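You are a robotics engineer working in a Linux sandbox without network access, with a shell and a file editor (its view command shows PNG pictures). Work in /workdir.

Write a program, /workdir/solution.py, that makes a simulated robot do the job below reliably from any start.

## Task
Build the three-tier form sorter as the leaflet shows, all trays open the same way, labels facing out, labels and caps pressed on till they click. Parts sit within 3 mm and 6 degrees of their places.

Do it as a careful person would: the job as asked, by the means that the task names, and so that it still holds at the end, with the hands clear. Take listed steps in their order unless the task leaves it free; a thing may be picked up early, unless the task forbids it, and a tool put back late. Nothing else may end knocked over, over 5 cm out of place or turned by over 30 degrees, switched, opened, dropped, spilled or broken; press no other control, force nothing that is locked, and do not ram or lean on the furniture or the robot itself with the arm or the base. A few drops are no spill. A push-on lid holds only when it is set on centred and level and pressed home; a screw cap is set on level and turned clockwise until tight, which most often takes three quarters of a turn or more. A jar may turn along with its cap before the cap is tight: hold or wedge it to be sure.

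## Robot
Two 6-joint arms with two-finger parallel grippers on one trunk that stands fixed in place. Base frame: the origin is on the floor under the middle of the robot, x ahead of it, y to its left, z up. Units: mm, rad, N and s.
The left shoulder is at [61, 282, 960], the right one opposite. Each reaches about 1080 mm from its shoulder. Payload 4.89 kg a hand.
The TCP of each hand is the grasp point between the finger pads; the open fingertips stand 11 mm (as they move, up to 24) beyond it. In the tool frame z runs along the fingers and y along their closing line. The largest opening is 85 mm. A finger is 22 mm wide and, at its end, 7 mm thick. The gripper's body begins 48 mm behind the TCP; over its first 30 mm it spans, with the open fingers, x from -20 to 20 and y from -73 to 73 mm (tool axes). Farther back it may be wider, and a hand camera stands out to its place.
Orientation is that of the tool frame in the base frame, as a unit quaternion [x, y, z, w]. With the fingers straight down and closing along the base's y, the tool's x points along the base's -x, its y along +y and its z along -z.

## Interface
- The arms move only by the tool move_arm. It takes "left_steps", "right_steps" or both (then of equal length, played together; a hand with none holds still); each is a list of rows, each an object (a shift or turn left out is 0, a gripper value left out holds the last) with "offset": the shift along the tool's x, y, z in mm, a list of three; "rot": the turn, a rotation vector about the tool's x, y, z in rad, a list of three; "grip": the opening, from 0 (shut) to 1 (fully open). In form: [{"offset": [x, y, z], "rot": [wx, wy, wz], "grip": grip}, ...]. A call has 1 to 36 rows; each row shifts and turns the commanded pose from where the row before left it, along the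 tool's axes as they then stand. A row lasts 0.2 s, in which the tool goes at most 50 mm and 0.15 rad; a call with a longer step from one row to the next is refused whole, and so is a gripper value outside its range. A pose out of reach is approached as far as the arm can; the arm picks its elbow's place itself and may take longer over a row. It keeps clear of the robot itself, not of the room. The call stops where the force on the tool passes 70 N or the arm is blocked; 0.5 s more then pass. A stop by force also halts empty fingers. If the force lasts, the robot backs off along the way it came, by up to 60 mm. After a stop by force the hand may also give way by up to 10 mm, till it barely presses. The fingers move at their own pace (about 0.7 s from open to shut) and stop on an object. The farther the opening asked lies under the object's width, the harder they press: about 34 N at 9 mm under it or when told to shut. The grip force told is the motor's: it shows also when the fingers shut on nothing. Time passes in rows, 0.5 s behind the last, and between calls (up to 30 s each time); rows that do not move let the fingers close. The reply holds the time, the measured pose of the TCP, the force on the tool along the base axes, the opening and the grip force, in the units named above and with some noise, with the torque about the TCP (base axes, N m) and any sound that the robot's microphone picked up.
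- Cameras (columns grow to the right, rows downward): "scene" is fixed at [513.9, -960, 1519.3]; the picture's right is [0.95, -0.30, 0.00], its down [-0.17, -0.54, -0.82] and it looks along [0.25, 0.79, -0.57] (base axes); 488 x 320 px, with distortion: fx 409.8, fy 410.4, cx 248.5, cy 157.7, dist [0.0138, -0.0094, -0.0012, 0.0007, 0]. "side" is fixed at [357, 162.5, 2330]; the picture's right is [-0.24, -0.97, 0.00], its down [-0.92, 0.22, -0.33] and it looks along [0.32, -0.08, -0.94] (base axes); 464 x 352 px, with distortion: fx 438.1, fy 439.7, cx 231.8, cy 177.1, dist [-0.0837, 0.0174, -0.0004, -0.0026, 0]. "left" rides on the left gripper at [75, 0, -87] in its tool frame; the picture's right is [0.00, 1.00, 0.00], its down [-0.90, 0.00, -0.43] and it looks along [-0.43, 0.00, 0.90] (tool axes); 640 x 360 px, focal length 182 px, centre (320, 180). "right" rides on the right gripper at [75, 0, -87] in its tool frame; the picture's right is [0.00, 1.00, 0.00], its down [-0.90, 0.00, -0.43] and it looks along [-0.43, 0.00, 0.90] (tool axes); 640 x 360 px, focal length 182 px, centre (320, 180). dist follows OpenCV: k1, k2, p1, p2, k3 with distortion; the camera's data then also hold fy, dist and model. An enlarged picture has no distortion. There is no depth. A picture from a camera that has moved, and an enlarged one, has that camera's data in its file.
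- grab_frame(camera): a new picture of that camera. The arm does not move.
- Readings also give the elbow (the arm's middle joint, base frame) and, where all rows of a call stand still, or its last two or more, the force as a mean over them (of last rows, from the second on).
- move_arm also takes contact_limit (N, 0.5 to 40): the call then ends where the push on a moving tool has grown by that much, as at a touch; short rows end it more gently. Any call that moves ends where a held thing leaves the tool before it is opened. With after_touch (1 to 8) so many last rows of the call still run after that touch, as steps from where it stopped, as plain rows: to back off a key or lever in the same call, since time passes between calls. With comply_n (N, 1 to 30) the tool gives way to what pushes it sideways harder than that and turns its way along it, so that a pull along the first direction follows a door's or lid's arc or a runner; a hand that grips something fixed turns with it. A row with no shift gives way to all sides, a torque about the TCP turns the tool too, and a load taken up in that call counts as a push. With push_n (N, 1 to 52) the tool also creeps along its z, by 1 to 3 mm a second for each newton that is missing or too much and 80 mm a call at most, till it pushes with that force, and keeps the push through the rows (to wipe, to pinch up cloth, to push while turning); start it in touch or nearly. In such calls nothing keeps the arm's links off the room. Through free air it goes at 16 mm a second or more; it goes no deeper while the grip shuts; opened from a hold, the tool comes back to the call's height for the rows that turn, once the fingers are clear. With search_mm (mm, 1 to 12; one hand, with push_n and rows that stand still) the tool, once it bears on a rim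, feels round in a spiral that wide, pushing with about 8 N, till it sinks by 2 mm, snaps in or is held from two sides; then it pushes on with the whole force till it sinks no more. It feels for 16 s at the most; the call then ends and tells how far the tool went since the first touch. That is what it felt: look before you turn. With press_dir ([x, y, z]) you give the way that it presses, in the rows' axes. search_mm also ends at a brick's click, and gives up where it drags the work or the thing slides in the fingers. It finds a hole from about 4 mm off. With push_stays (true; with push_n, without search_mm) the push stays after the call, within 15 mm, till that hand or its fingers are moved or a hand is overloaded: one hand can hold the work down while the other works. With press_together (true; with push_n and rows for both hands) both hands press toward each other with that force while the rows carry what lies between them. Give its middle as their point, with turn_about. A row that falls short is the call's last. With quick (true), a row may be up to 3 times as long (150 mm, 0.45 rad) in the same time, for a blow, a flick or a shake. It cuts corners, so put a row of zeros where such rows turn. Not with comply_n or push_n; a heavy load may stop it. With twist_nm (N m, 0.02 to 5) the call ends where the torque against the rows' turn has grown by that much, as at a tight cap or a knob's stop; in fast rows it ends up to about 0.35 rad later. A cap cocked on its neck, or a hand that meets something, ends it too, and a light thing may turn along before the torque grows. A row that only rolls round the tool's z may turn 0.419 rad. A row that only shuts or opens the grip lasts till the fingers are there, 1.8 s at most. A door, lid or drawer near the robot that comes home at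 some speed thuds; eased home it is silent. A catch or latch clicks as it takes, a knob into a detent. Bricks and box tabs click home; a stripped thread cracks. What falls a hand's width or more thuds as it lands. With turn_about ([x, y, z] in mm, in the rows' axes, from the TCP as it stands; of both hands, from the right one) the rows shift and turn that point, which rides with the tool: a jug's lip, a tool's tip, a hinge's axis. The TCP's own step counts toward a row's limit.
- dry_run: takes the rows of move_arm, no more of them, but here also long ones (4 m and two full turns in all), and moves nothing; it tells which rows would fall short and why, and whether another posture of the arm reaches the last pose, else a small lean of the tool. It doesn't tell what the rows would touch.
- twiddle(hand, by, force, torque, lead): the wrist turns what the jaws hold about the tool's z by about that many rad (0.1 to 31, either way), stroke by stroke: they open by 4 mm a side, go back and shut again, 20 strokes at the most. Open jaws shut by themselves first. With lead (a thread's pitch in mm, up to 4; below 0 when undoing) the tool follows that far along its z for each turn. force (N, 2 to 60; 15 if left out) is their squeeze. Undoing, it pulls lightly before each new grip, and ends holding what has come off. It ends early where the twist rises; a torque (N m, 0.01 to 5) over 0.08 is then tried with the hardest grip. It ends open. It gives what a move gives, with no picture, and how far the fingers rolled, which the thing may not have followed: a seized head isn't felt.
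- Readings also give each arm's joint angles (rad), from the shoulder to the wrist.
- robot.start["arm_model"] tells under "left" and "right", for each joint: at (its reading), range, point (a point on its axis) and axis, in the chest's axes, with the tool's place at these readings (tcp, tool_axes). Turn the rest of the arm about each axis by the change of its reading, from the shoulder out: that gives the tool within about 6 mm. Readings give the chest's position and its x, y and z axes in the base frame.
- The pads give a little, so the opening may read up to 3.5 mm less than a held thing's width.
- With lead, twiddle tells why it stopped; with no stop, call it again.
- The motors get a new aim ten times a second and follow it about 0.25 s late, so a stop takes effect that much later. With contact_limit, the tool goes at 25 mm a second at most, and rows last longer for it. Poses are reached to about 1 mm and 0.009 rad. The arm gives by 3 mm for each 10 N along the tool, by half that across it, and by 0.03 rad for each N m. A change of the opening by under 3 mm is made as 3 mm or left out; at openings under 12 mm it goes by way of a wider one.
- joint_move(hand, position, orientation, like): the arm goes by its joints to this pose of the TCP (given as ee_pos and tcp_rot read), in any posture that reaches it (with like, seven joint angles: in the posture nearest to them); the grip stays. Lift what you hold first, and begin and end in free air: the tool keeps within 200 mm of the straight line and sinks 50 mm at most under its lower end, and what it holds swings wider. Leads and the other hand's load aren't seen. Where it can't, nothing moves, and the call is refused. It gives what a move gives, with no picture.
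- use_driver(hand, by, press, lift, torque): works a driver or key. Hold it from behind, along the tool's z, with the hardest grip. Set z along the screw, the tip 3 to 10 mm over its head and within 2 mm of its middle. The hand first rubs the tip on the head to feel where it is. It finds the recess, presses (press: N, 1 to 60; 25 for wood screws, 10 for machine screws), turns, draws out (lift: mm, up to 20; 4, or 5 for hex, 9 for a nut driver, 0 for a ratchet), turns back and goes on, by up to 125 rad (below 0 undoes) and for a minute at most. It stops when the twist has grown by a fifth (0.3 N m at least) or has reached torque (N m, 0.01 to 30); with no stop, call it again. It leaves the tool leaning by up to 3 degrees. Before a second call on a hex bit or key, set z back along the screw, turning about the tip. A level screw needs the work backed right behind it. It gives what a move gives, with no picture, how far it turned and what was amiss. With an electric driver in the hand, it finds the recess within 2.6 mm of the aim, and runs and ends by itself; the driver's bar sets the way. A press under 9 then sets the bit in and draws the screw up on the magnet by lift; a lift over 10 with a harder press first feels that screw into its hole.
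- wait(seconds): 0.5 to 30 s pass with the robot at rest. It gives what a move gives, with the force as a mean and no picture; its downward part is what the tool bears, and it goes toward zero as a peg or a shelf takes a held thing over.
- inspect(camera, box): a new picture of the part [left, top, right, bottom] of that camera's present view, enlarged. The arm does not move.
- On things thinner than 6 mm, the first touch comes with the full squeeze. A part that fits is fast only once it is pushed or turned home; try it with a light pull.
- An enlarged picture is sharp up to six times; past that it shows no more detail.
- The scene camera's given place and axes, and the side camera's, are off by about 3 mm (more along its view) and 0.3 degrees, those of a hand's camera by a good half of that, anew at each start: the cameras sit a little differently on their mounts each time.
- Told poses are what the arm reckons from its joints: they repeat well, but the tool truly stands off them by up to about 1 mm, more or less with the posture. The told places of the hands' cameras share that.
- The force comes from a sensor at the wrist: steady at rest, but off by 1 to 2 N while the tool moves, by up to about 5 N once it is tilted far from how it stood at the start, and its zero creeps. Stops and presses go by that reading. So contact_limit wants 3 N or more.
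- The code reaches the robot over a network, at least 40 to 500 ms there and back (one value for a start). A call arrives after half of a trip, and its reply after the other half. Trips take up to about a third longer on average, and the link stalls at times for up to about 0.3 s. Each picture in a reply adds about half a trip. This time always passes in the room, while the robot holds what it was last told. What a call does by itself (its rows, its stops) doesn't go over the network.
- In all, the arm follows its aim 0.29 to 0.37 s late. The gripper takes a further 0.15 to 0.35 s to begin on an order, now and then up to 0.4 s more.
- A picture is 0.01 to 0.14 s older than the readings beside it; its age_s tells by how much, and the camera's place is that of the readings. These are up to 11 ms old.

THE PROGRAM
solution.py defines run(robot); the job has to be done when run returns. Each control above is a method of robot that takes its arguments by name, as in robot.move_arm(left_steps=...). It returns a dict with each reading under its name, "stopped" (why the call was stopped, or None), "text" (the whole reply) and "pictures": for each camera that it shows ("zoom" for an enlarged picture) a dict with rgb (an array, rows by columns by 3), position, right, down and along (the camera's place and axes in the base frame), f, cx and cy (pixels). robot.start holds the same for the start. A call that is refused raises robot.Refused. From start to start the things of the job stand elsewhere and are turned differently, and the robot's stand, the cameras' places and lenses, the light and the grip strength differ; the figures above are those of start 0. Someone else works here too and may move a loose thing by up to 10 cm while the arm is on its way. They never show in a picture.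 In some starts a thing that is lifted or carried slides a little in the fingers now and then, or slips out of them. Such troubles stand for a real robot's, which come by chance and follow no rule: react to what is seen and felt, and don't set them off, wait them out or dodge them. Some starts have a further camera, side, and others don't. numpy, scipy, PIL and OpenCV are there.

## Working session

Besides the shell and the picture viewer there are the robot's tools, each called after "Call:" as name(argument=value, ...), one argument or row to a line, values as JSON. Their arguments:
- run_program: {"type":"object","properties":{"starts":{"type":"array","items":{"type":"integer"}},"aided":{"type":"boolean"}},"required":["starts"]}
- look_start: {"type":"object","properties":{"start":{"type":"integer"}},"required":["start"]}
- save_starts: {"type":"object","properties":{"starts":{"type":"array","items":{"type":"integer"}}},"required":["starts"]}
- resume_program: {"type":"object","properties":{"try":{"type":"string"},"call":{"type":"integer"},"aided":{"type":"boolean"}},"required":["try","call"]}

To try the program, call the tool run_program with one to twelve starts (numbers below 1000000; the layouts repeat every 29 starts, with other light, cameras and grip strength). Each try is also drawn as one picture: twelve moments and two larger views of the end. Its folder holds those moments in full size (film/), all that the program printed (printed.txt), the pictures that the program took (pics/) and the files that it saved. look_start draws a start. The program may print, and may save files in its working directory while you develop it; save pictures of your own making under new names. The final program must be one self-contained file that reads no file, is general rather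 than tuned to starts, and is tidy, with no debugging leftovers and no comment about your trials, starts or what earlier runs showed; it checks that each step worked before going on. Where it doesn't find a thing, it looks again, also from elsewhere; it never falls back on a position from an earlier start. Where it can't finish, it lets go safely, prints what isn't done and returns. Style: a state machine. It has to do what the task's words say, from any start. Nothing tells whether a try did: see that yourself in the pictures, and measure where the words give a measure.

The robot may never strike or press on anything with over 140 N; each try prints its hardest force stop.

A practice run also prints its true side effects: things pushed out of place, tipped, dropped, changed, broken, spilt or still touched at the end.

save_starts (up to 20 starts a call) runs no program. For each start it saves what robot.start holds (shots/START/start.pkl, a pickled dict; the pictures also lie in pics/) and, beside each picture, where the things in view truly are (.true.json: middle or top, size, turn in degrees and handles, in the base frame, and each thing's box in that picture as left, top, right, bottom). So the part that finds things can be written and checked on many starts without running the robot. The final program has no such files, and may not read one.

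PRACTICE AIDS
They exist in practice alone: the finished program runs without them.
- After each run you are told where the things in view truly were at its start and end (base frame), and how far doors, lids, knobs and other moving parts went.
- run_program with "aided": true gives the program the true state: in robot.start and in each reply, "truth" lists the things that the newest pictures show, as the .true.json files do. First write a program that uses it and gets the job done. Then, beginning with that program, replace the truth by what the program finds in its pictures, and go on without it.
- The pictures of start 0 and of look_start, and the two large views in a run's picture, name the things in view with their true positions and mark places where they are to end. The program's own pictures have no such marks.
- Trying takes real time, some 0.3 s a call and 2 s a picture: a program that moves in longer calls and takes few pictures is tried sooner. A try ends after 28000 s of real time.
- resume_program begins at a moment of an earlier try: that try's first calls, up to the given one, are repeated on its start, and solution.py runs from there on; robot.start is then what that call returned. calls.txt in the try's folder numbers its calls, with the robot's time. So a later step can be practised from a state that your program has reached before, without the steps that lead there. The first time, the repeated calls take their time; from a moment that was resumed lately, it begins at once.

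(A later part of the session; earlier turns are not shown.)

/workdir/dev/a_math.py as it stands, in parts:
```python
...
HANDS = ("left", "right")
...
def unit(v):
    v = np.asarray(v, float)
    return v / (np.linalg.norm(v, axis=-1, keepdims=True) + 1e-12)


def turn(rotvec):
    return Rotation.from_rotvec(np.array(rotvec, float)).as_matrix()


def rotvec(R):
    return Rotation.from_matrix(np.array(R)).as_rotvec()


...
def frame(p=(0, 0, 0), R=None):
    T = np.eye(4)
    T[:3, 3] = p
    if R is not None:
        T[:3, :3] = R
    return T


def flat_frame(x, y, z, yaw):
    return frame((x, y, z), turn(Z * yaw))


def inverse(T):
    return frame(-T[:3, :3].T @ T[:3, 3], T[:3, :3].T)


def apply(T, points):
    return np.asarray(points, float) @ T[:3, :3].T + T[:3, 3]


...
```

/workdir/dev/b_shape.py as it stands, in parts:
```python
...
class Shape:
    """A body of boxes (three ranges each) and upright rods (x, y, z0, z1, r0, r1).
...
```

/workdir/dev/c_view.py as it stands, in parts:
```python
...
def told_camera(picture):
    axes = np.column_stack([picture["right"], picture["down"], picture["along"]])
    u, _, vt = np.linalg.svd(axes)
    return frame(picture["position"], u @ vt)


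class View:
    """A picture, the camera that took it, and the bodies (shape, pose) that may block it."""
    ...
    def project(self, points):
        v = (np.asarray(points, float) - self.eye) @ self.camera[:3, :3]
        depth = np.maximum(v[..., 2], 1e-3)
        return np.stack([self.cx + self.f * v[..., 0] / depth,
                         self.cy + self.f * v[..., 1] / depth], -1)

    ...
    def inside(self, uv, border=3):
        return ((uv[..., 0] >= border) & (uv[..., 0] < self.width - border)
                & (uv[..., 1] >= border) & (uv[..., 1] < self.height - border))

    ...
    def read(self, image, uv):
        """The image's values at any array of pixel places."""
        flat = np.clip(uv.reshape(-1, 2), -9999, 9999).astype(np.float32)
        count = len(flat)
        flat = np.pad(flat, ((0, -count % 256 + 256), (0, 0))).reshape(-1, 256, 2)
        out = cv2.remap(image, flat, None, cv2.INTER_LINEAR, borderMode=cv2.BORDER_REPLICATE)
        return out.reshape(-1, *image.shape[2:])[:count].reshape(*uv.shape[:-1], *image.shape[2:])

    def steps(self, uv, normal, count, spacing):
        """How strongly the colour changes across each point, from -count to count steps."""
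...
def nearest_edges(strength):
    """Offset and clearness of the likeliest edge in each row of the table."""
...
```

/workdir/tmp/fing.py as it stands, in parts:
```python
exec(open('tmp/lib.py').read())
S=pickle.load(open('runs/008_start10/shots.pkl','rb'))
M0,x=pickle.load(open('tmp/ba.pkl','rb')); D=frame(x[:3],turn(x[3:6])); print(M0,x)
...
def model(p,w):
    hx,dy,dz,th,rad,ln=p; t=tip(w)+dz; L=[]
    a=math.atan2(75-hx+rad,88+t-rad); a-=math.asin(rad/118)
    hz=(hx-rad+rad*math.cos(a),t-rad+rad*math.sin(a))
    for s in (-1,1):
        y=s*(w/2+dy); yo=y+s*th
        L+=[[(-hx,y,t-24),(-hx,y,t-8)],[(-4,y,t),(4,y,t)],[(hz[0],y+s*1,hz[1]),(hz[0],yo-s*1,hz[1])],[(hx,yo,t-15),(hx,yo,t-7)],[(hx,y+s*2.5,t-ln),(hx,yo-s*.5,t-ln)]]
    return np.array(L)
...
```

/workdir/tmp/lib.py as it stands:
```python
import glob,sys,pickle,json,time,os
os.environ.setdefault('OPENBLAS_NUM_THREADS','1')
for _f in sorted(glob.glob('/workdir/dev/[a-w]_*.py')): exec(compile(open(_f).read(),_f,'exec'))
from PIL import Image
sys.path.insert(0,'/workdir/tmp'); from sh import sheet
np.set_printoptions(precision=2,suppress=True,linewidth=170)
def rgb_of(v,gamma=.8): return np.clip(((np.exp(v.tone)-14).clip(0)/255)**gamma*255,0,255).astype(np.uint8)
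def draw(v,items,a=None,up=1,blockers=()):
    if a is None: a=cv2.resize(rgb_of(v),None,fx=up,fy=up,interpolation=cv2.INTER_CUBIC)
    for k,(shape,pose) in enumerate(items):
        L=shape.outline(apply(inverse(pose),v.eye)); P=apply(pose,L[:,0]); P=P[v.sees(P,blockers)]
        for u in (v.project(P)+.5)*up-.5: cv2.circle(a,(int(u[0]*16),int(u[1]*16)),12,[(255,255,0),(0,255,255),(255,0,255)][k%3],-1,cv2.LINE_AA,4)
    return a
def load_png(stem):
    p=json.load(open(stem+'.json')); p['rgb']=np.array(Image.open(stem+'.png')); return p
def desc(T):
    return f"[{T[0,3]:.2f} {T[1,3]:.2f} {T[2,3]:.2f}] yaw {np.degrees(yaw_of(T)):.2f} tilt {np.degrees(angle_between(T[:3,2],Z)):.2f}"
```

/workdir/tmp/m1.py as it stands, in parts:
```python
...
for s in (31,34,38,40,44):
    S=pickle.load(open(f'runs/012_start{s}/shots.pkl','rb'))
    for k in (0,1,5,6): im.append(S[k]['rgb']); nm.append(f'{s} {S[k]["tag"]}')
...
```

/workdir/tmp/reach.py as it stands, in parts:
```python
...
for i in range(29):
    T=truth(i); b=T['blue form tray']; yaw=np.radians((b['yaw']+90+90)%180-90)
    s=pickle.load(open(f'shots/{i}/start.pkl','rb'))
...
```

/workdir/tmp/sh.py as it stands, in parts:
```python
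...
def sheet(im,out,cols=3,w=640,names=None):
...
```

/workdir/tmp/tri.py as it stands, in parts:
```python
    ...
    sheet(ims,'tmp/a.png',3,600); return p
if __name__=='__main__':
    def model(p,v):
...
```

View /workdir/tmp/a.png

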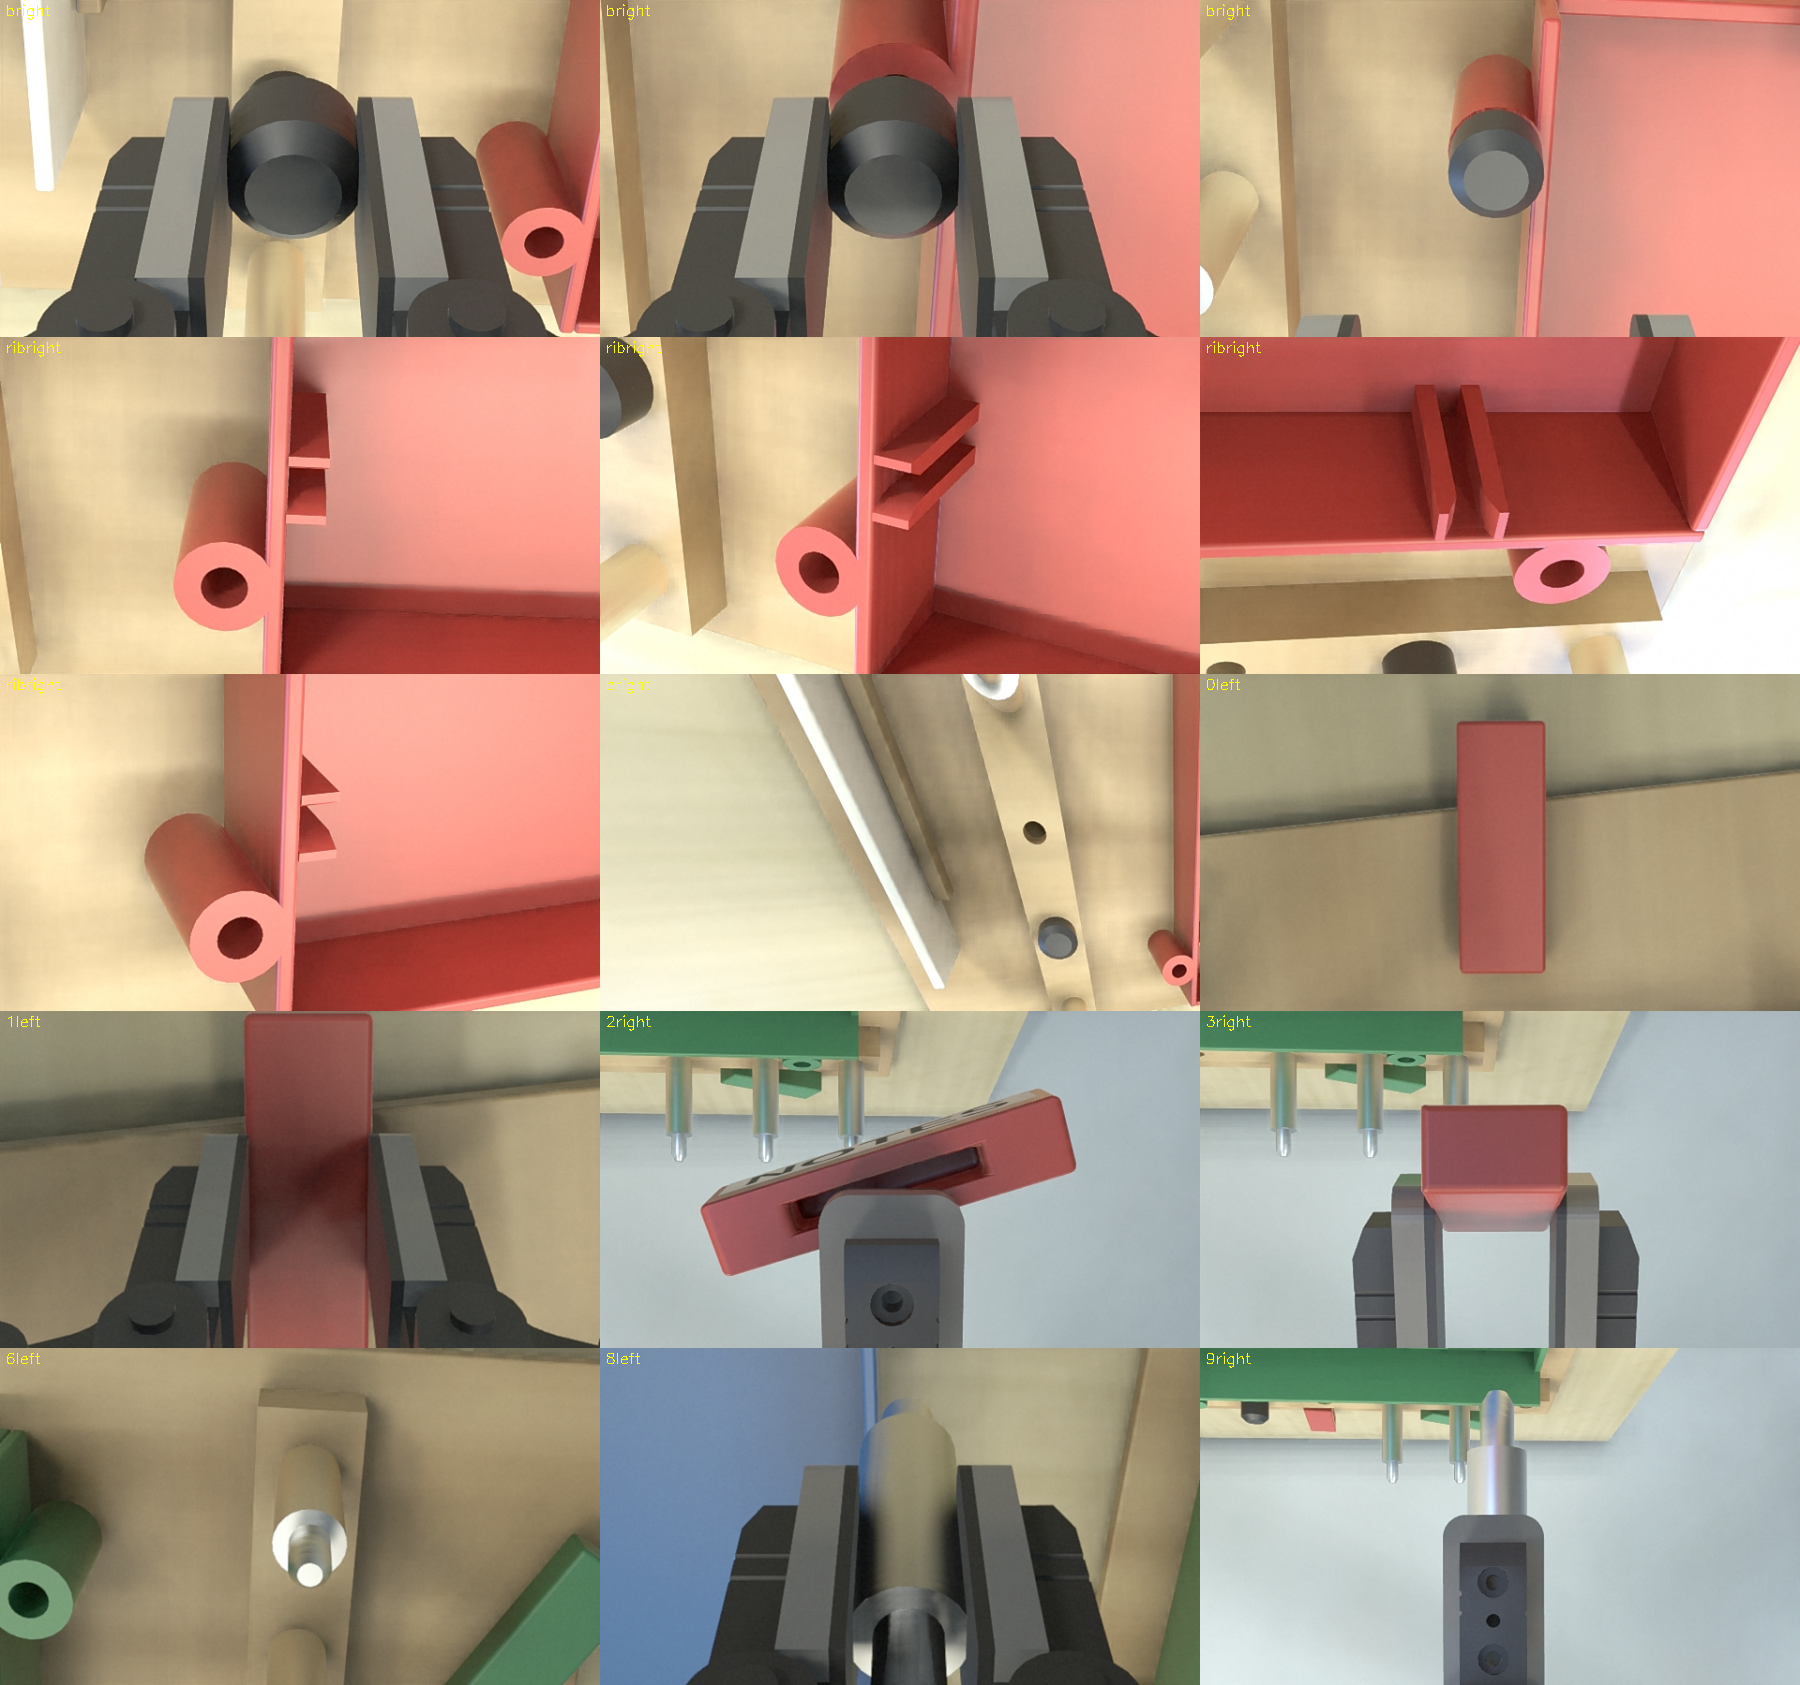

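```bash
cd /workdir; cat > dev/d_parts.py <<'E'


# ------------------------------------------------- the kit, as the leaflet has it

TRAY_HEIGHT, TIER = 36.0, 76.0
HOLES = [(90.0, 91.0), (90.0, -91.0), (-90.0, 91.0), (-90.0, -91.0)]
GUIDE_X = 70.0
RAIL_RISERS, RAIL_CAPS = (-115.0, -69.0, -23.0, 115.0), (23.0, 69.0)
BOARD_TOP, RAIL_TOP = 8.0, 24.0


def tray_shape(guides):
    """Origin under the middle of the floor, x toward the back wall."""
    boxes = [[(-117, 117), (-83, 83), (0, 3)], [(114, 117), (-80, 80), (3, 36)],
             [(-117, -114), (-80, 80), (3, 16)], [(-117, -114), (-15, 15), (16, 26)]]
    for side in (-1, 1):
        boxes.append([(-117, 117), (80 * side, 83 * side), (3, 36)])
        for way in (-1, 1) if guides else ():
            boxes.append([(GUIDE_X + 2.5 * way, GUIDE_X + 6.5 * way), (72 * side, 80 * side), (3, 34)])
    return Shape(boxes, rods=[(x, y, 0, 36, 9.5, 9.5) for x, y in HOLES],
                 rings=[(x, y, 36, 4.25) for x, y in HOLES], pitch=6)


PLAIN_TRAY, TOP_TRAY = tray_shape(False), tray_shape(True)


def finger_tip(opening):
    """How far the fingertips stand beyond the TCP."""
    return math.sqrt(57.5 ** 2 - (opening / 2 - 5.6) ** 2) - 33.0


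def finger_lines(opening):
    """The outline of the two finger plates as the hand's own camera sees it."""
    tip, paths = finger_tip(opening), []
    for side in (-1, 1):
        y, back = side * opening / 2, side * (opening / 2 + 6.5)
        paths += [[(-11, y, tip - 24), (-11, y, tip - 8)], [(-4, y, tip), (4, y, tip)],
                  [(10.15, y + side, tip - 2.2), (10.15, back - side, tip - 2.2)],
                  [(11, back, tip - 15), (11, back, tip - 7)],
                  [(11, y + 2.5 * side, tip - 37.5), (11, back - 0.5 * side, tip - 37.5)]]
    return Shape(paths=paths, pitch=1.0)
E
cat > tmp/meas.py <<'E'
exec(open('tmp/lib.py').read())
def calib(S,ids):
    C=told_camera(S[ids[0]]); tool=S[ids[0]]['tool']; M=inverse(tool)@C
    r=fit(finger_lines(S[ids[0]]['w']),np.eye(4),[View(S[i],M) for i in ids],[3,3,3,.004,.004,.004],about=M[:3,3])
    return inverse(M)@inverse(r.pose)@M, r
def param_fit(model,p0,views,reach=(8,4,3),prior=.2):
    p=np.array(p0,float); t=np.linspace(.1,.9,10)[None,:,None]
    for rc in reach:
        obs=[]
        for v in views:
            L=np.array(model(p,v)); P=(L[:,:1]*(1-t)+L[:,1:]*t).reshape(-1,3); d=np.repeat(unit(L[:,1]-L[:,0]),10,0)
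            uv=v.project(P); n=unit(v.project(P+d*.1)-uv)[:,::-1]*(1,-1)
            o,c=nearest_edges(v.steps(uv,n,rc,1.0)); obs.append((v,uv+o[:,None]*n,n,v.inside(uv)*np.sqrt(c)))
        def res(q):
            out=[]
            for v,e,n,k in obs:
                L=np.array(model(q,v)); P=(L[:,:1]*(1-t)+L[:,1:]*t).reshape(-1,3); out.append(((v.project(P)-e)*n).sum(1)*k)
            return np.concatenate(out+[(q-p0)*prior])
        p=least_squares(res,p,loss='cauchy',f_scale=.7).x
    ims=[]
    for v in views:
        a=rgb_of(v)
        for l in model(p,v):
            u=v.project(np.array(l)).clip(-2000,2000); cv2.line(a,tuple((u[0]*16).astype(int).tolist()),tuple((u[1]*16).astype(int).tolist()),(0,255,255),1,cv2.LINE_AA,4)
        ims.append(a)
    return p,ims
def survey_views(s):
    S=pickle.load(open(f'runs/012_start{s}/shots.pkl','rb'))
    D={'left':calib(S,[13,14])[0],'right':calib(S,[15,16])[0]}
    return S,[View(x,told_camera(x)@D[x['cam']]) for x in S]
if __name__=='__main__':
    S=pickle.load(open('runs/008_start10/shots.pkl','rb'))
    for ids in ([0,1],[3,4],[6,7]):
        D,r=calib(S,ids); print(D[:3,3],rotvec(D[:3,:3])*1000,r.share,r.count)
    ims=[]
    for s in (29,31,34,38,40,44):
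        S,V=survey_views(s)
        for ids in ([13,14],[15,16]):
            D,r=calib(S,ids); print(s,D[:3,3],rotvec(D[:3,:3])*1000,round(r.share,2),r.count)
        T={}
        for f in glob.glob(f'shots/{s%29}/pics/*.true.json'):
            for t in json.load(open(f))['things']: T[t['name']]=t
        for c,ids in (('blue',[0]),('blue',[1]),('blue',[4,7]),('green',[0]),('green',[2,4,5,7]),('red',[1]),('red',[3,6,9])):
            t=T[c+' form tray']; P=flat_frame(t['centre'][0]+4,t['centre'][1]-5,t['centre'][2]-18,np.radians(t['yaw']+92))
            t0=time.time(); r=fit(TOP_TRAY if c=='red' else PLAIN_TRAY,P,[V[i] for i in ids],[8,8,1.5,.003,.003,.05])
            print('   ',c,ids,t['centre'],t['yaw']+90,desc(r.pose),round(r.share,2),r.count,round(time.time()-t0,2))
E
python tmp/meas.py
```

```text
[-1.26 -0.32  1.47] [ 1.01 -0.5  -0.41] 0.9820149893548586 140
[-1.28 -0.6   1.14] [ 0.03 -0.4  -0.22] 0.958710376423959 160
[-1.19 -0.8   1.07] [-2.22 -1.14  0.41] 0.944694785219422 318
29 [-0.69 -0.26  0.1 ] [ 7.56 -0.17  1.35] 0.99 136
29 [ 0.34 -0.27 -3.81] [5.25 0.71 1.96] 0.98 144
    blue [0] [830.0, 50.0, 758.0] -6.0 [829.39 51.47 739.33] yaw -6.31 tilt 0.02 0.58 575 0.07
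    blue [1] [830.0, 50.0, 758.0] -6.0 [829.72 48.11 739.15] yaw -6.76 tilt 0.03 0.65 584 0.07
    blue [4, 7] [830.0, 50.0, 758.0] -6.0 [830.78 49.03 738.60] yaw -6.48 tilt 0.08 0.75 333 0.1
    green [0] [819.0, 288.0, 766.0] -3.0 [818.23 288.33 747.21] yaw -2.72 tilt 0.02 0.77 599 0.07
    green [2, 4, 5, 7] [819.0, 288.0, 766.0] -3.0 [819.47 288.11 747.96] yaw -3.00 tilt 0.07 0.75 1082 0.15
    red [1] [782.0, -193.0, 766.0] 2.0 [781.37 -193.57 746.88] yaw 2.06 tilt 0.02 0.76 653 0.08
    red [3, 6, 9] [782.0, -193.0, 766.0] 2.0 [781.84 -193.42 748.21] yaw 2.05 tilt 0.09 0.76 845 0.14
31 [-0.4  -1.29 -0.76] [ 5.81 -0.28  1.  ] 0.99 136
31 [1.21 2.17 1.47] [5.29 0.84 0.82] 0.99 146
    blue [0] [774.0, -15.0, 758.0] 0.0 [773.17 -13.43 738.81] yaw 0.81 tilt 0.04 0.65 580 0.06
    blue [1] [774.0, -15.0, 758.0] 0.0 [773.72 -13.68 739.15] yaw 0.43 tilt 0.03 0.52 581 0.06
    blue [4, 7] [774.0, -15.0, 758.0] 0.0 [773.80 -15.25 738.63] yaw 0.32 tilt 0.08 0.83 388 0.08
    green [0] [797.0, 216.0, 766.0] -3.0 [795.01 216.07 746.63] yaw -2.41 tilt 0.03 0.77 595 0.06
    green [2, 4, 5, 7] [797.0, 216.0, 766.0] -3.0 [795.56 215.81 747.64] yaw -2.55 tilt 0.11 0.78 1168 0.14
    red [1] [790.0, -264.0, 766.0] -2.0 [788.79 -262.66 746.85] yaw -1.75 tilt 0.01 0.66 655 0.07
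    red [3, 6, 9] [790.0, -264.0, 766.0] -2.0 [788.56 -263.01 747.71] yaw -1.76 tilt 0.06 0.67 770 0.12
34 [-1.45  2.69 -0.49] [ 0.12 -0.75 -0.19] 0.43 160
34 [-0.71  0.74 -0.98] [6.69 1.75 5.92] 0.99 144
    blue [0] [787.0, 52.0, 758.0] 7.0 [789.44 49.35 739.97] yaw 6.49 tilt 0.03 0.64 581 0.06
    blue [1] [787.0, 52.0, 758.0] 7.0 [787.50 52.14 739.39] yaw 6.49 tilt 0.04 0.71 579 0.06
    blue [4, 7] [787.0, 52.0, 758.0] 7.0 [789.75 45.81 739.64] yaw 6.38 tilt 0.06 0.75 415 0.09
    green [0] [773.0, 301.0, 766.0] 11.0 [773.61 302.36 748.44] yaw 11.37 tilt 0.01 0.83 596 0.06
    green [2, 4, 5, 7] [773.0, 301.0, 766.0] 11.0 [774.77 299.78 748.37] yaw 11.15 tilt 0.03 0.66 1196 0.14
    red [1] [814.0, -182.0, 766.0] 5.0 [813.87 -182.20 747.10] yaw 5.15 tilt 0.02 0.78 654 0.07
    red [3, 6, 9] [814.0, -182.0, 766.0] 5.0 [814.58 -182.48 748.28] yaw 5.10 tilt 0.05 0.77 763 0.12
38 [-0.62  3.16  1.43] [ 1.41 -0.41 -0.22] 0.99 152
38 [ 2.09 -0.   -2.61] [0.73 0.47 0.73] 0.99 148
    blue [0] [831.0, -102.0, 758.0] 4.0 [831.10 -101.65 738.72] yaw 4.32 tilt 0.04 0.68 586 0.06
    blue [1] [831.0, -102.0, 758.0] 4.0 [830.05 -101.56 739.19] yaw 4.36 tilt 0.03 0.82 582 0.06
    blue [4, 7] [831.0, -102.0, 758.0] 4.0 [830.99 -103.38 738.19] yaw 3.70 tilt 0.08 0.87 321 0.08
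    green [0] [819.0, 142.0, 766.0] -4.0 [818.04 141.90 747.25] yaw -4.06 tilt 0.02 0.69 596 0.07
    green [2, 4, 5, 7] [819.0, 142.0, 766.0] -4.0 [818.54 141.24 747.67] yaw -4.18 tilt 0.07 0.83 1074 0.14
    red [1] [765.0, -343.0, 766.0] 0.0 [765.14 -342.46 746.87] yaw -0.27 tilt 0.03 0.74 630 0.07
    red [3, 6, 9] [765.0, -343.0, 766.0] 0.0 [765.06 -343.10 747.29] yaw -0.27 tilt 0.08 0.81 865 0.13
40 [ 0.54 -0.23  1.01] [ 5.32 -0.33 -0.83] 0.99 140
40 [ 0.02 -0.6   2.46] [ 4.71 -1.95 -4.24] 0.99 136
    blue [0] [807.0, 130.0, 758.0] 4.0 [806.25 131.26 738.93] yaw 3.58 tilt 0.03 0.75 580 0.06
    blue [1] [807.0, 130.0, 758.0] 4.0 [807.86 129.62 739.30] yaw 3.28 tilt 0.04 0.56 584 0.07
    blue [4, 7] [807.0, 130.0, 758.0] 4.0 [807.93 130.60 737.26] yaw 3.48 tilt 0.15 0.92 410 0.08
    green [0] [756.0, 368.0, 766.0] 0.0 [755.38 368.20 746.86] yaw 0.37 tilt 0.04 0.74 576 0.07
    green [2, 4, 5, 7] [756.0, 368.0, 766.0] 0.0 [755.54 369.28 746.86] yaw 0.29 tilt 0.13 0.82 1195 0.14
    red [1] [791.0, -104.0, 766.0] 5.0 [791.10 -104.80 747.19] yaw 5.22 tilt 0.01 0.64 630 0.07
    red [3, 6, 9] [791.0, -104.0, 766.0] 5.0 [791.56 -104.21 747.37] yaw 4.74 tilt 0.05 0.73 749 0.12
44 [1.75 1.07 0.67] [ 0.34  0.76 -0.82] 0.92 152
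44 [ 0.6  -1.23 -2.51] [ 6.27 -0.76 -3.16] 0.95 140
    blue [0] [863.0, 35.0, 758.0] 180.0 [863.99 33.30 739.51] yaw 179.59 tilt 0.03 0.82 560 0.06
    blue [1] [863.0, 35.0, 758.0] 180.0 [861.53 33.82 739.28] yaw -179.89 tilt 0.02 0.75 564 0.06
    blue [4, 7] [863.0, 35.0, 758.0] 180.0 [863.92 33.06 738.37] yaw 179.60 tilt 0.10 0.93 363 0.08
    green [0] [825.0, 271.0, 766.0] 186.0 [826.40 270.11 747.25] yaw -173.56 tilt 0.01 0.85 584 0.06
    green [2, 4, 5, 7] [825.0, 271.0, 766.0] 186.0 [825.68 270.53 747.77] yaw -173.84 tilt 0.14 0.82 1164 0.14
    red [1] [813.0, -209.0, 766.0] 3.0 [811.88 -209.31 747.07] yaw 3.14 tilt 0.02 0.79 653 0.08
    red [3, 6, 9] [813.0, -209.0, 766.0] 3.0 [812.24 -209.30 748.24] yaw 3.05 tilt 0.08 0.79 812 0.15
```

```bash
cd /workdir; cat > tmp/t1.py <<'E'
exec(open('tmp/lib.py').read())
Ms={h:[] for h in HANDS}
for i in range(29):
    s=pickle.load(open(f'shots/{i}/start.pkl','rb'))
    for h in HANDS:
        T=frame(s[h+'_ee_pos'],Rotation.from_quat(s[h+'_tcp_rot']).as_matrix()); M=inverse(T)@told_camera(s['pictures'][h])
        Ms[h].append(np.r_[M[:3,3],rotvec(M[:3,:3])*1000])
for h in HANDS: print(np.mean(Ms[h],0),np.std(Ms[h],0))
pickle.dump({h:frame(np.mean(Ms[h],0)[:3],turn(np.mean(Ms[h],0)[3:]/1000)) for h in HANDS},open('tmp/mount.pkl','wb'))
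print(s['pictures']['left'].keys(), s['pictures']['left']['right'], s['pictures']['left']['position'], s.keys())
E
python tmp/t1.py
python - <<'E'
s=open('/workdir/tmp/meas.py').read()
s=s.replace("M=inverse(tool)@C\n","M=pickle.load(open('/workdir/tmp/mount.pkl','rb'))[S[ids[0]]['cam']]\n").replace("[3,3,3,.004,.004,.004]","[4.5,4.5,4.5,.004,.004,.004]")
open('/workdir/tmp/meas.py','w').write(s)
E
python tmp/meas.py
```

```text
[  74.99    0.26  -88.83 -348.84 -348.97 1542.02] [0.17 0.14 0.15 1.12 1.23 1.16]
[  74.01   -0.59  -87.64 -348.88 -348.9  1542.07] [0.19 0.11 0.18 1.22 1.33 1.32]
dict_keys(['position', 'right', 'down', 'along', 'f', 'cx', 'cy', 'age_s', 'rgb']) [ 0.  1. -0.] [ 561.4  314.7 1095.1] dict_keys(['stopped', 'text', 'clock', 'left_ee_pos', 'left_tcp_rot', 'left_wrist_force', 'left_ft_torque', 'left_gripper_width', 'left_grasp_force', 'left_joint angles', 'left_elbow', 'right_ee_pos', 'right_tcp_rot', 'right_wrist_force', 'right_ft_torque', 'right_gripper_width', 'right_grasp_force', 'right_joint angles', 'right_elbow', 'chest position', 'chest axes', 'pictures', 'arm_model'])
[-1.53 -0.39  1.59] [ 0.89 -0.05  1.5 ] 0.9820769142546472 140
[-1.55 -0.57  1.3 ] [0.03 0.03 1.61] 0.9591568983893108 160
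[-1.43 -0.88  1.19] [-2.39 -0.95  2.1 ] 0.9502254762572462 318
29 [-0.76 -1.03  1.15] [6.03 0.25 1.68] 0.99 136
29 [ 0.71 -0.86 -3.59] [3.34 0.98 1.83] 0.99 144
    blue [0] [830.0, 50.0, 758.0] -6.0 [829.54 52.19 739.30] yaw -6.28 tilt 0.01 0.56 575 0.04
    blue [1] [830.0, 50.0, 758.0] -6.0 [829.93 48.51 739.21] yaw -6.75 tilt 0.03 0.66 584 0.04
    blue [4, 7] [830.0, 50.0, 758.0] -6.0 [830.65 50.09 738.24] yaw -6.48 tilt 0.10 0.77 333 0.05
    green [0] [819.0, 288.0, 766.0] -3.0 [818.41 288.28 747.15] yaw -2.70 tilt 0.02 0.76 599 0.04
    green [2, 4, 5, 7] [819.0, 288.0, 766.0] -3.0 [819.61 288.63 747.13] yaw -3.02 tilt 0.06 0.77 1081 0.08
    red [1] [782.0, -193.0, 766.0] 2.0 [781.69 -193.12 746.88] yaw 2.07 tilt 0.02 0.76 653 0.05
    red [3, 6, 9] [782.0, -193.0, 766.0] 2.0 [781.94 -193.14 747.85] yaw 2.07 tilt 0.08 0.77 845 0.08
31 [-0.29 -1.58 -0.39] [ 2.19 -0.27  2.07] 0.99 136
31 [1.   1.33 1.58] [2.47 0.73 1.55] 0.99 146
    blue [0] [774.0, -15.0, 758.0] 0.0 [774.40 -13.36 738.87] yaw 0.71 tilt 0.03 0.67 580 0.04
    blue [1] [774.0, -15.0, 758.0] 0.0 [774.07 -14.12 739.23] yaw 0.32 tilt 0.02 0.54 581 0.04
    blue [4, 7] [774.0, -15.0, 758.0] 0.0 [774.12 -15.02 738.43] yaw 0.24 tilt 0.09 0.84 389 0.05
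    green [0] [797.0, 216.0, 766.0] -3.0 [796.33 216.21 746.79] yaw -2.49 tilt 0.02 0.78 595 0.04
    green [2, 4, 5, 7] [797.0, 216.0, 766.0] -3.0 [796.33 216.03 747.67] yaw -2.60 tilt 0.10 0.78 1171 0.08
    red [1] [790.0, -264.0, 766.0] -2.0 [789.10 -262.90 746.89] yaw -1.80 tilt 0.01 0.67 655 0.04
    red [3, 6, 9] [790.0, -264.0, 766.0] -2.0 [788.73 -263.30 747.56] yaw -1.75 tilt 0.06 0.69 770 0.07
34 [-1.55  0.37  5.55] [ 5.07 -0.67  0.34] 0.96 132
34 [-0.57  0.05 -0.92] [4.51 1.24 4.05] 0.99 144
    blue [0] [787.0, 52.0, 758.0] 7.0 [786.49 53.18 739.12] yaw 7.12 tilt 0.03 0.61 581 0.04
    blue [1] [787.0, 52.0, 758.0] 7.0 [787.51 51.68 739.30] yaw 6.52 tilt 0.04 0.7 579 0.04
    blue [4, 7] [787.0, 52.0, 758.0] 7.0 [787.46 52.21 738.49] yaw 6.40 tilt 0.07 0.66 409 0.05
    green [0] [773.0, 301.0, 766.0] 11.0 [772.32 301.29 746.72] yaw 11.33 tilt 0.02 0.76 596 0.04
    green [2, 4, 5, 7] [773.0, 301.0, 766.0] 11.0 [772.94 301.50 746.88] yaw 11.19 tilt 0.10 0.74 1187 0.08
    red [1] [814.0, -182.0, 766.0] 5.0 [814.11 -182.39 747.11] yaw 5.21 tilt 0.01 0.77 654 0.04
    red [3, 6, 9] [814.0, -182.0, 766.0] 5.0 [814.45 -182.76 747.99] yaw 5.13 tilt 0.04 0.77 765 0.07
38 [-0.56  1.74  1.02] [ 0.68 -0.2   0.07] 0.99 152
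38 [ 2.01 -0.49 -3.39] [0.12 0.58 0.93] 0.99 148
    blue [0] [831.0, -102.0, 758.0] 4.0 [829.69 -100.91 738.62] yaw 4.37 tilt 0.04 0.68 586 0.04
    blue [1] [831.0, -102.0, 758.0] 4.0 [829.64 -101.46 739.28] yaw 4.36 tilt 0.03 0.82 582 0.04
    blue [4, 7] [831.0, -102.0, 758.0] 4.0 [829.65 -103.05 737.98] yaw 3.75 tilt 0.10 0.88 321 0.05
    green [0] [819.0, 142.0, 766.0] -4.0 [816.73 142.15 747.14] yaw -4.09 tilt 0.02 0.68 596 0.04
    green [2, 4, 5, 7] [819.0, 142.0, 766.0] -4.0 [817.28 141.49 747.48] yaw -4.17 tilt 0.07 0.84 1074 0.08
    red [1] [765.0, -343.0, 766.0] 0.0 [764.55 -342.55 746.95] yaw -0.27 tilt 0.03 0.75 630 0.04
    red [3, 6, 9] [765.0, -343.0, 766.0] 0.0 [764.48 -342.98 747.58] yaw -0.26 tilt 0.08 0.8 866 0.08
40 [ 0.51 -0.2   0.5 ] [2.88 0.08 0.42] 0.99 140
40 [-0.31 -0.5   1.66] [ 3.47 -1.88 -3.4 ] 0.99 136
    blue [0] [807.0, 130.0, 758.0] 4.0 [807.27 131.24 739.13] yaw 3.54 tilt 0.03 0.8 580 0.04
    blue [1] [807.0, 130.0, 758.0] 4.0 [808.67 130.73 739.43] yaw 3.31 tilt 0.04 0.61 584 0.04
    blue [4, 7] [807.0, 130.0, 758.0] 4.0 [808.14 130.06 737.18] yaw 3.43 tilt 0.14 0.91 410 0.05
    green [0] [756.0, 368.0, 766.0] 0.0 [756.29 368.83 747.22] yaw 0.36 tilt 0.03 0.79 576 0.04
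    green [2, 4, 5, 7] [756.0, 368.0, 766.0] 0.0 [755.90 369.20 747.37] yaw 0.24 tilt 0.13 0.81 1196 0.08
    red [1] [791.0, -104.0, 766.0] 5.0 [791.48 -104.80 747.32] yaw 5.17 tilt 0.02 0.66 630 0.04
    red [3, 6, 9] [791.0, -104.0, 766.0] 5.0 [791.76 -104.14 747.95] yaw 4.75 tilt 0.05 0.73 747 0.07
44 [1.84 1.92 0.72] [5.04 1.05 1.72] 0.95 152
44 [ 0.48 -1.4  -2.16] [ 5.07 -0.6  -2.19] 0.96 140
    blue [0] [863.0, 35.0, 758.0] 180.0 [861.85 34.15 739.07] yaw 179.50 tilt 0.03 0.79 560 0.04
    blue [1] [863.0, 35.0, 758.0] 180.0 [862.31 33.90 739.39] yaw -179.91 tilt 0.02 0.75 564 0.04
    blue [4, 7] [863.0, 35.0, 758.0] 180.0 [862.95 33.61 738.05] yaw 179.62 tilt 0.10 0.93 362 0.05
    green [0] [825.0, 271.0, 766.0] 186.0 [825.19 270.42 746.97] yaw -173.65 tilt 0.02 0.84 584 0.04
    green [2, 4, 5, 7] [825.0, 271.0, 766.0] 186.0 [824.97 270.93 747.56] yaw -173.84 tilt 0.15 0.84 1159 0.08
    red [1] [813.0, -209.0, 766.0] 3.0 [812.39 -209.34 747.09] yaw 3.09 tilt 0.02 0.82 653 0.04
    red [3, 6, 9] [813.0, -209.0, 766.0] 3.0 [812.63 -209.39 748.13] yaw 3.06 tilt 0.07 0.79 813 0.07
```

```bash
cd /workdir; cat > tmp/t2.py <<'E'
exec(open('tmp/meas.py').read().split("if __name__")[0])
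S,V=survey_views(29)
ims=[]
for F,ids,sg in ((flat_frame(828,438,740,np.radians(-3)),[2,4,5,7],1),(flat_frame(787,-343,740,np.radians(2)),[3,6,9,1],-1)):
    def model(p,v):
        hl,hw,bl,bo,bi,dx,dy,dyaw,kl,kw,kh=p
        L=[[(-hl,s*hw,24),(hl,s*hw,24)] for s in (-1,1)]+[[(s*hl,-hw,24),(s*hl,hw,24)] for s in (-1,1)]
        L+=[[(-bl,sg*bo,8),(bl,sg*bo,8)]]+[[(s*bl,sg*bo,8),(s*bl,-sg*bi,8)] for s in (-1,1)]+[[(-bl,-sg*bi,8),(bl,-sg*bi,8)]]
        if sg<0: L+=[[(-kl,-50+kw,kh),(kl,-50+kw,kh)],[(-kl,-50+kw,8),(kl,-50+kw,8)],[(kl,-50+kw,kh),(kl,-50+3,kh)],[(-kl,-50+kw,kh),(-kl,-50+3,kh)]]
        return apply(F@flat_frame(0,0,0,dyaw/100),L)
    p,im=param_fit(model,[128,11,140,60,255,0,0,0,55,9,20],[V[i] for i in ids],(14,8,4,3),.05); print(p); ims+=im
sheet(ims,'tmp/a.png',2,900)
E
python tmp/t2.py
```

```text
[130.73  12.06 140.2   75.09 253.93   0.     0.    -0.06  55.     9.    20.  ]
[129.93  12.18 139.31  57.1  254.8    0.    -0.     0.25  49.6    8.33  19.02]
```

View /workdir/tmp/a.png

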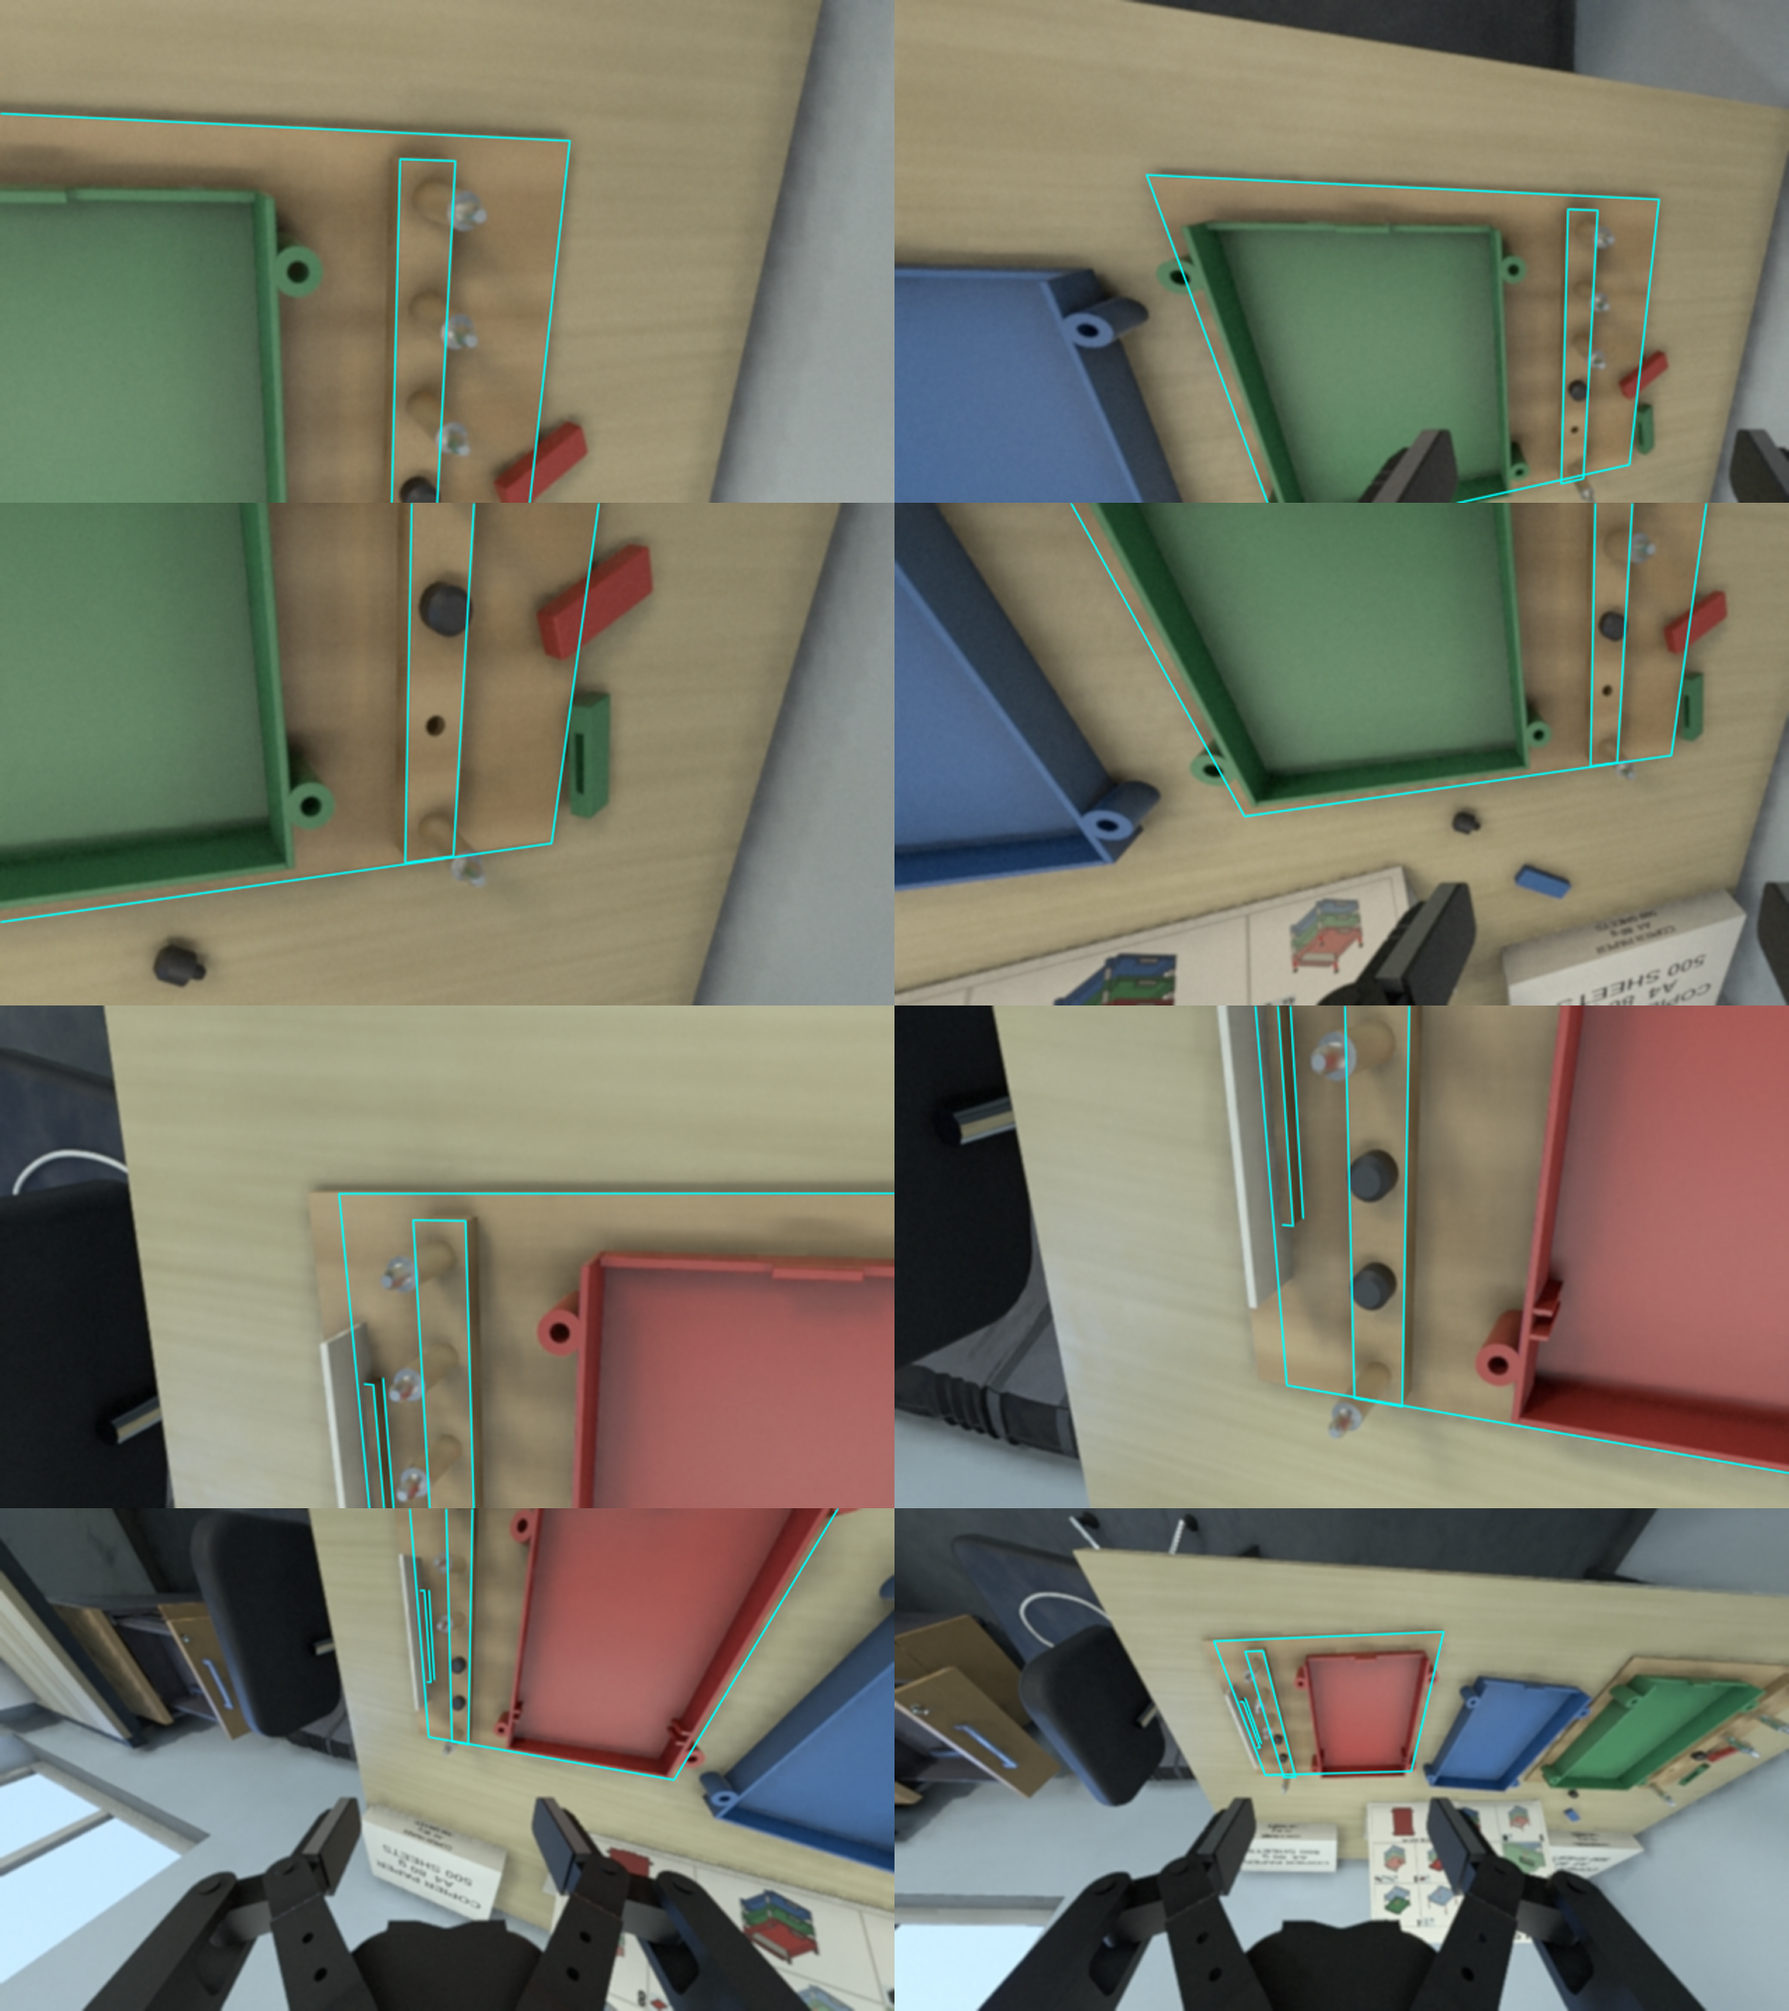

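```bash
cd /workdir; cat > tmp/t3.py <<'E'
exec(open('tmp/meas.py').read().split("if __name__")[0])
S=pickle.load(open('runs/011_start10/shots.pkl','rb'))
print([s['w'] for s in S])
D,r=calib(S,[0]); print(D[:3,3],r.share)
V=[View(s,told_camera(s)@D) for s in S]
ims=[]
r=fit(PLAIN_TRAY,flat_frame(822,-238,748,np.radians(-2)),V[3:7],[3,3,2,.005,.005,.02]); print(desc(r.pose),r.share); F=r.pose
def model(p,v):
    gx,gi,go,ti,to,dy,zt,zk,fl=p; L=[]
    for s in (-1,1):
        y=-dy
        L+=[[(gx+s*gi,y,fl),(gx+s*gi,y,zk)],[(gx+s*go,y,fl),(gx+s*go,y,zk)],[(gx+s*ti,y,zt),(gx+s*ti,-80,zt)],[(gx+s*to,y,zt),(gx+s*to,-80,zt)],[(gx+s*ti,y,zt),(gx+s*to,y,zt)],[(gx+s*gi,y,fl),(gx+s*go,y,fl)],[(gx+s*gi,y,zk),(gx+s*ti,y,zt)]]
    L+=[[(30,-80,fl),(55,-80,fl)],[(85,-80,fl),(110,-80,fl)]]
    return apply(F,L)
p,im=param_fit(model,[70,2.5,6.5,5,7,72,36,30,3],V[3:6],(16,8,4,3),.1); print(p); ims+=im
CAP=Shape(rods=[(0,0,-7,3,9,9),(0,0,3,7,9,6),(0,0,-15,-7,4,4)],pitch=2)
for i in (0,1):
    T=S[i]['tool']; r=fit(CAP,T@frame((0,0,18),np.diag([1.,-1,-1])),[V[i]],[3,3,5,.1,.1,.001]); print((inverse(T)@r.pose),r.share); ims.append(draw(V[i],[(CAP,r.pose)]))
r=fit(CAP,F@frame((-90,-91,43)),[V[2]],[3,3,1,.05,.05,.001]); print((inverse(F)@r.pose),r.share); ims.append(draw(V[2],[(CAP,r.pose)]))
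sheet(ims,'tmp/a.png',2,900)
E
python tmp/t3.py
```

```text
[18.1, 18.1, 34.3, 85.3, 85.3, 85.3, 85.3, 85.3]
[ 1.28 -1.55 -6.87] 0.45217567947238324
[819.78 -239.45 748.39] yaw -2.37 tilt 0.08 0.600895029808213
[69.69  2.56  6.32  4.58  6.44 72.43 36.25 31.82  3.84]
[[ 1.    0.   -0.01 -2.37]
 [-0.   -1.   -0.02 -0.39]
 [-0.01  0.02 -1.   17.05]
 [ 0.    0.    0.    1.  ]] 0.5507662415742706
[[ 1.    0.   -0.01 -2.15]
 [-0.   -1.   -0.03 -0.33]
 [-0.01  0.03 -1.   16.62]
 [ 0.    0.    0.    1.  ]] 0.6033792253277267
[[  1.     0.    -0.   -89.81]
 [ -0.     1.    -0.   -89.97]
 [  0.     0.     1.    43.21]
 [  0.     0.     0.     1.  ]] 0.836893964764492
```

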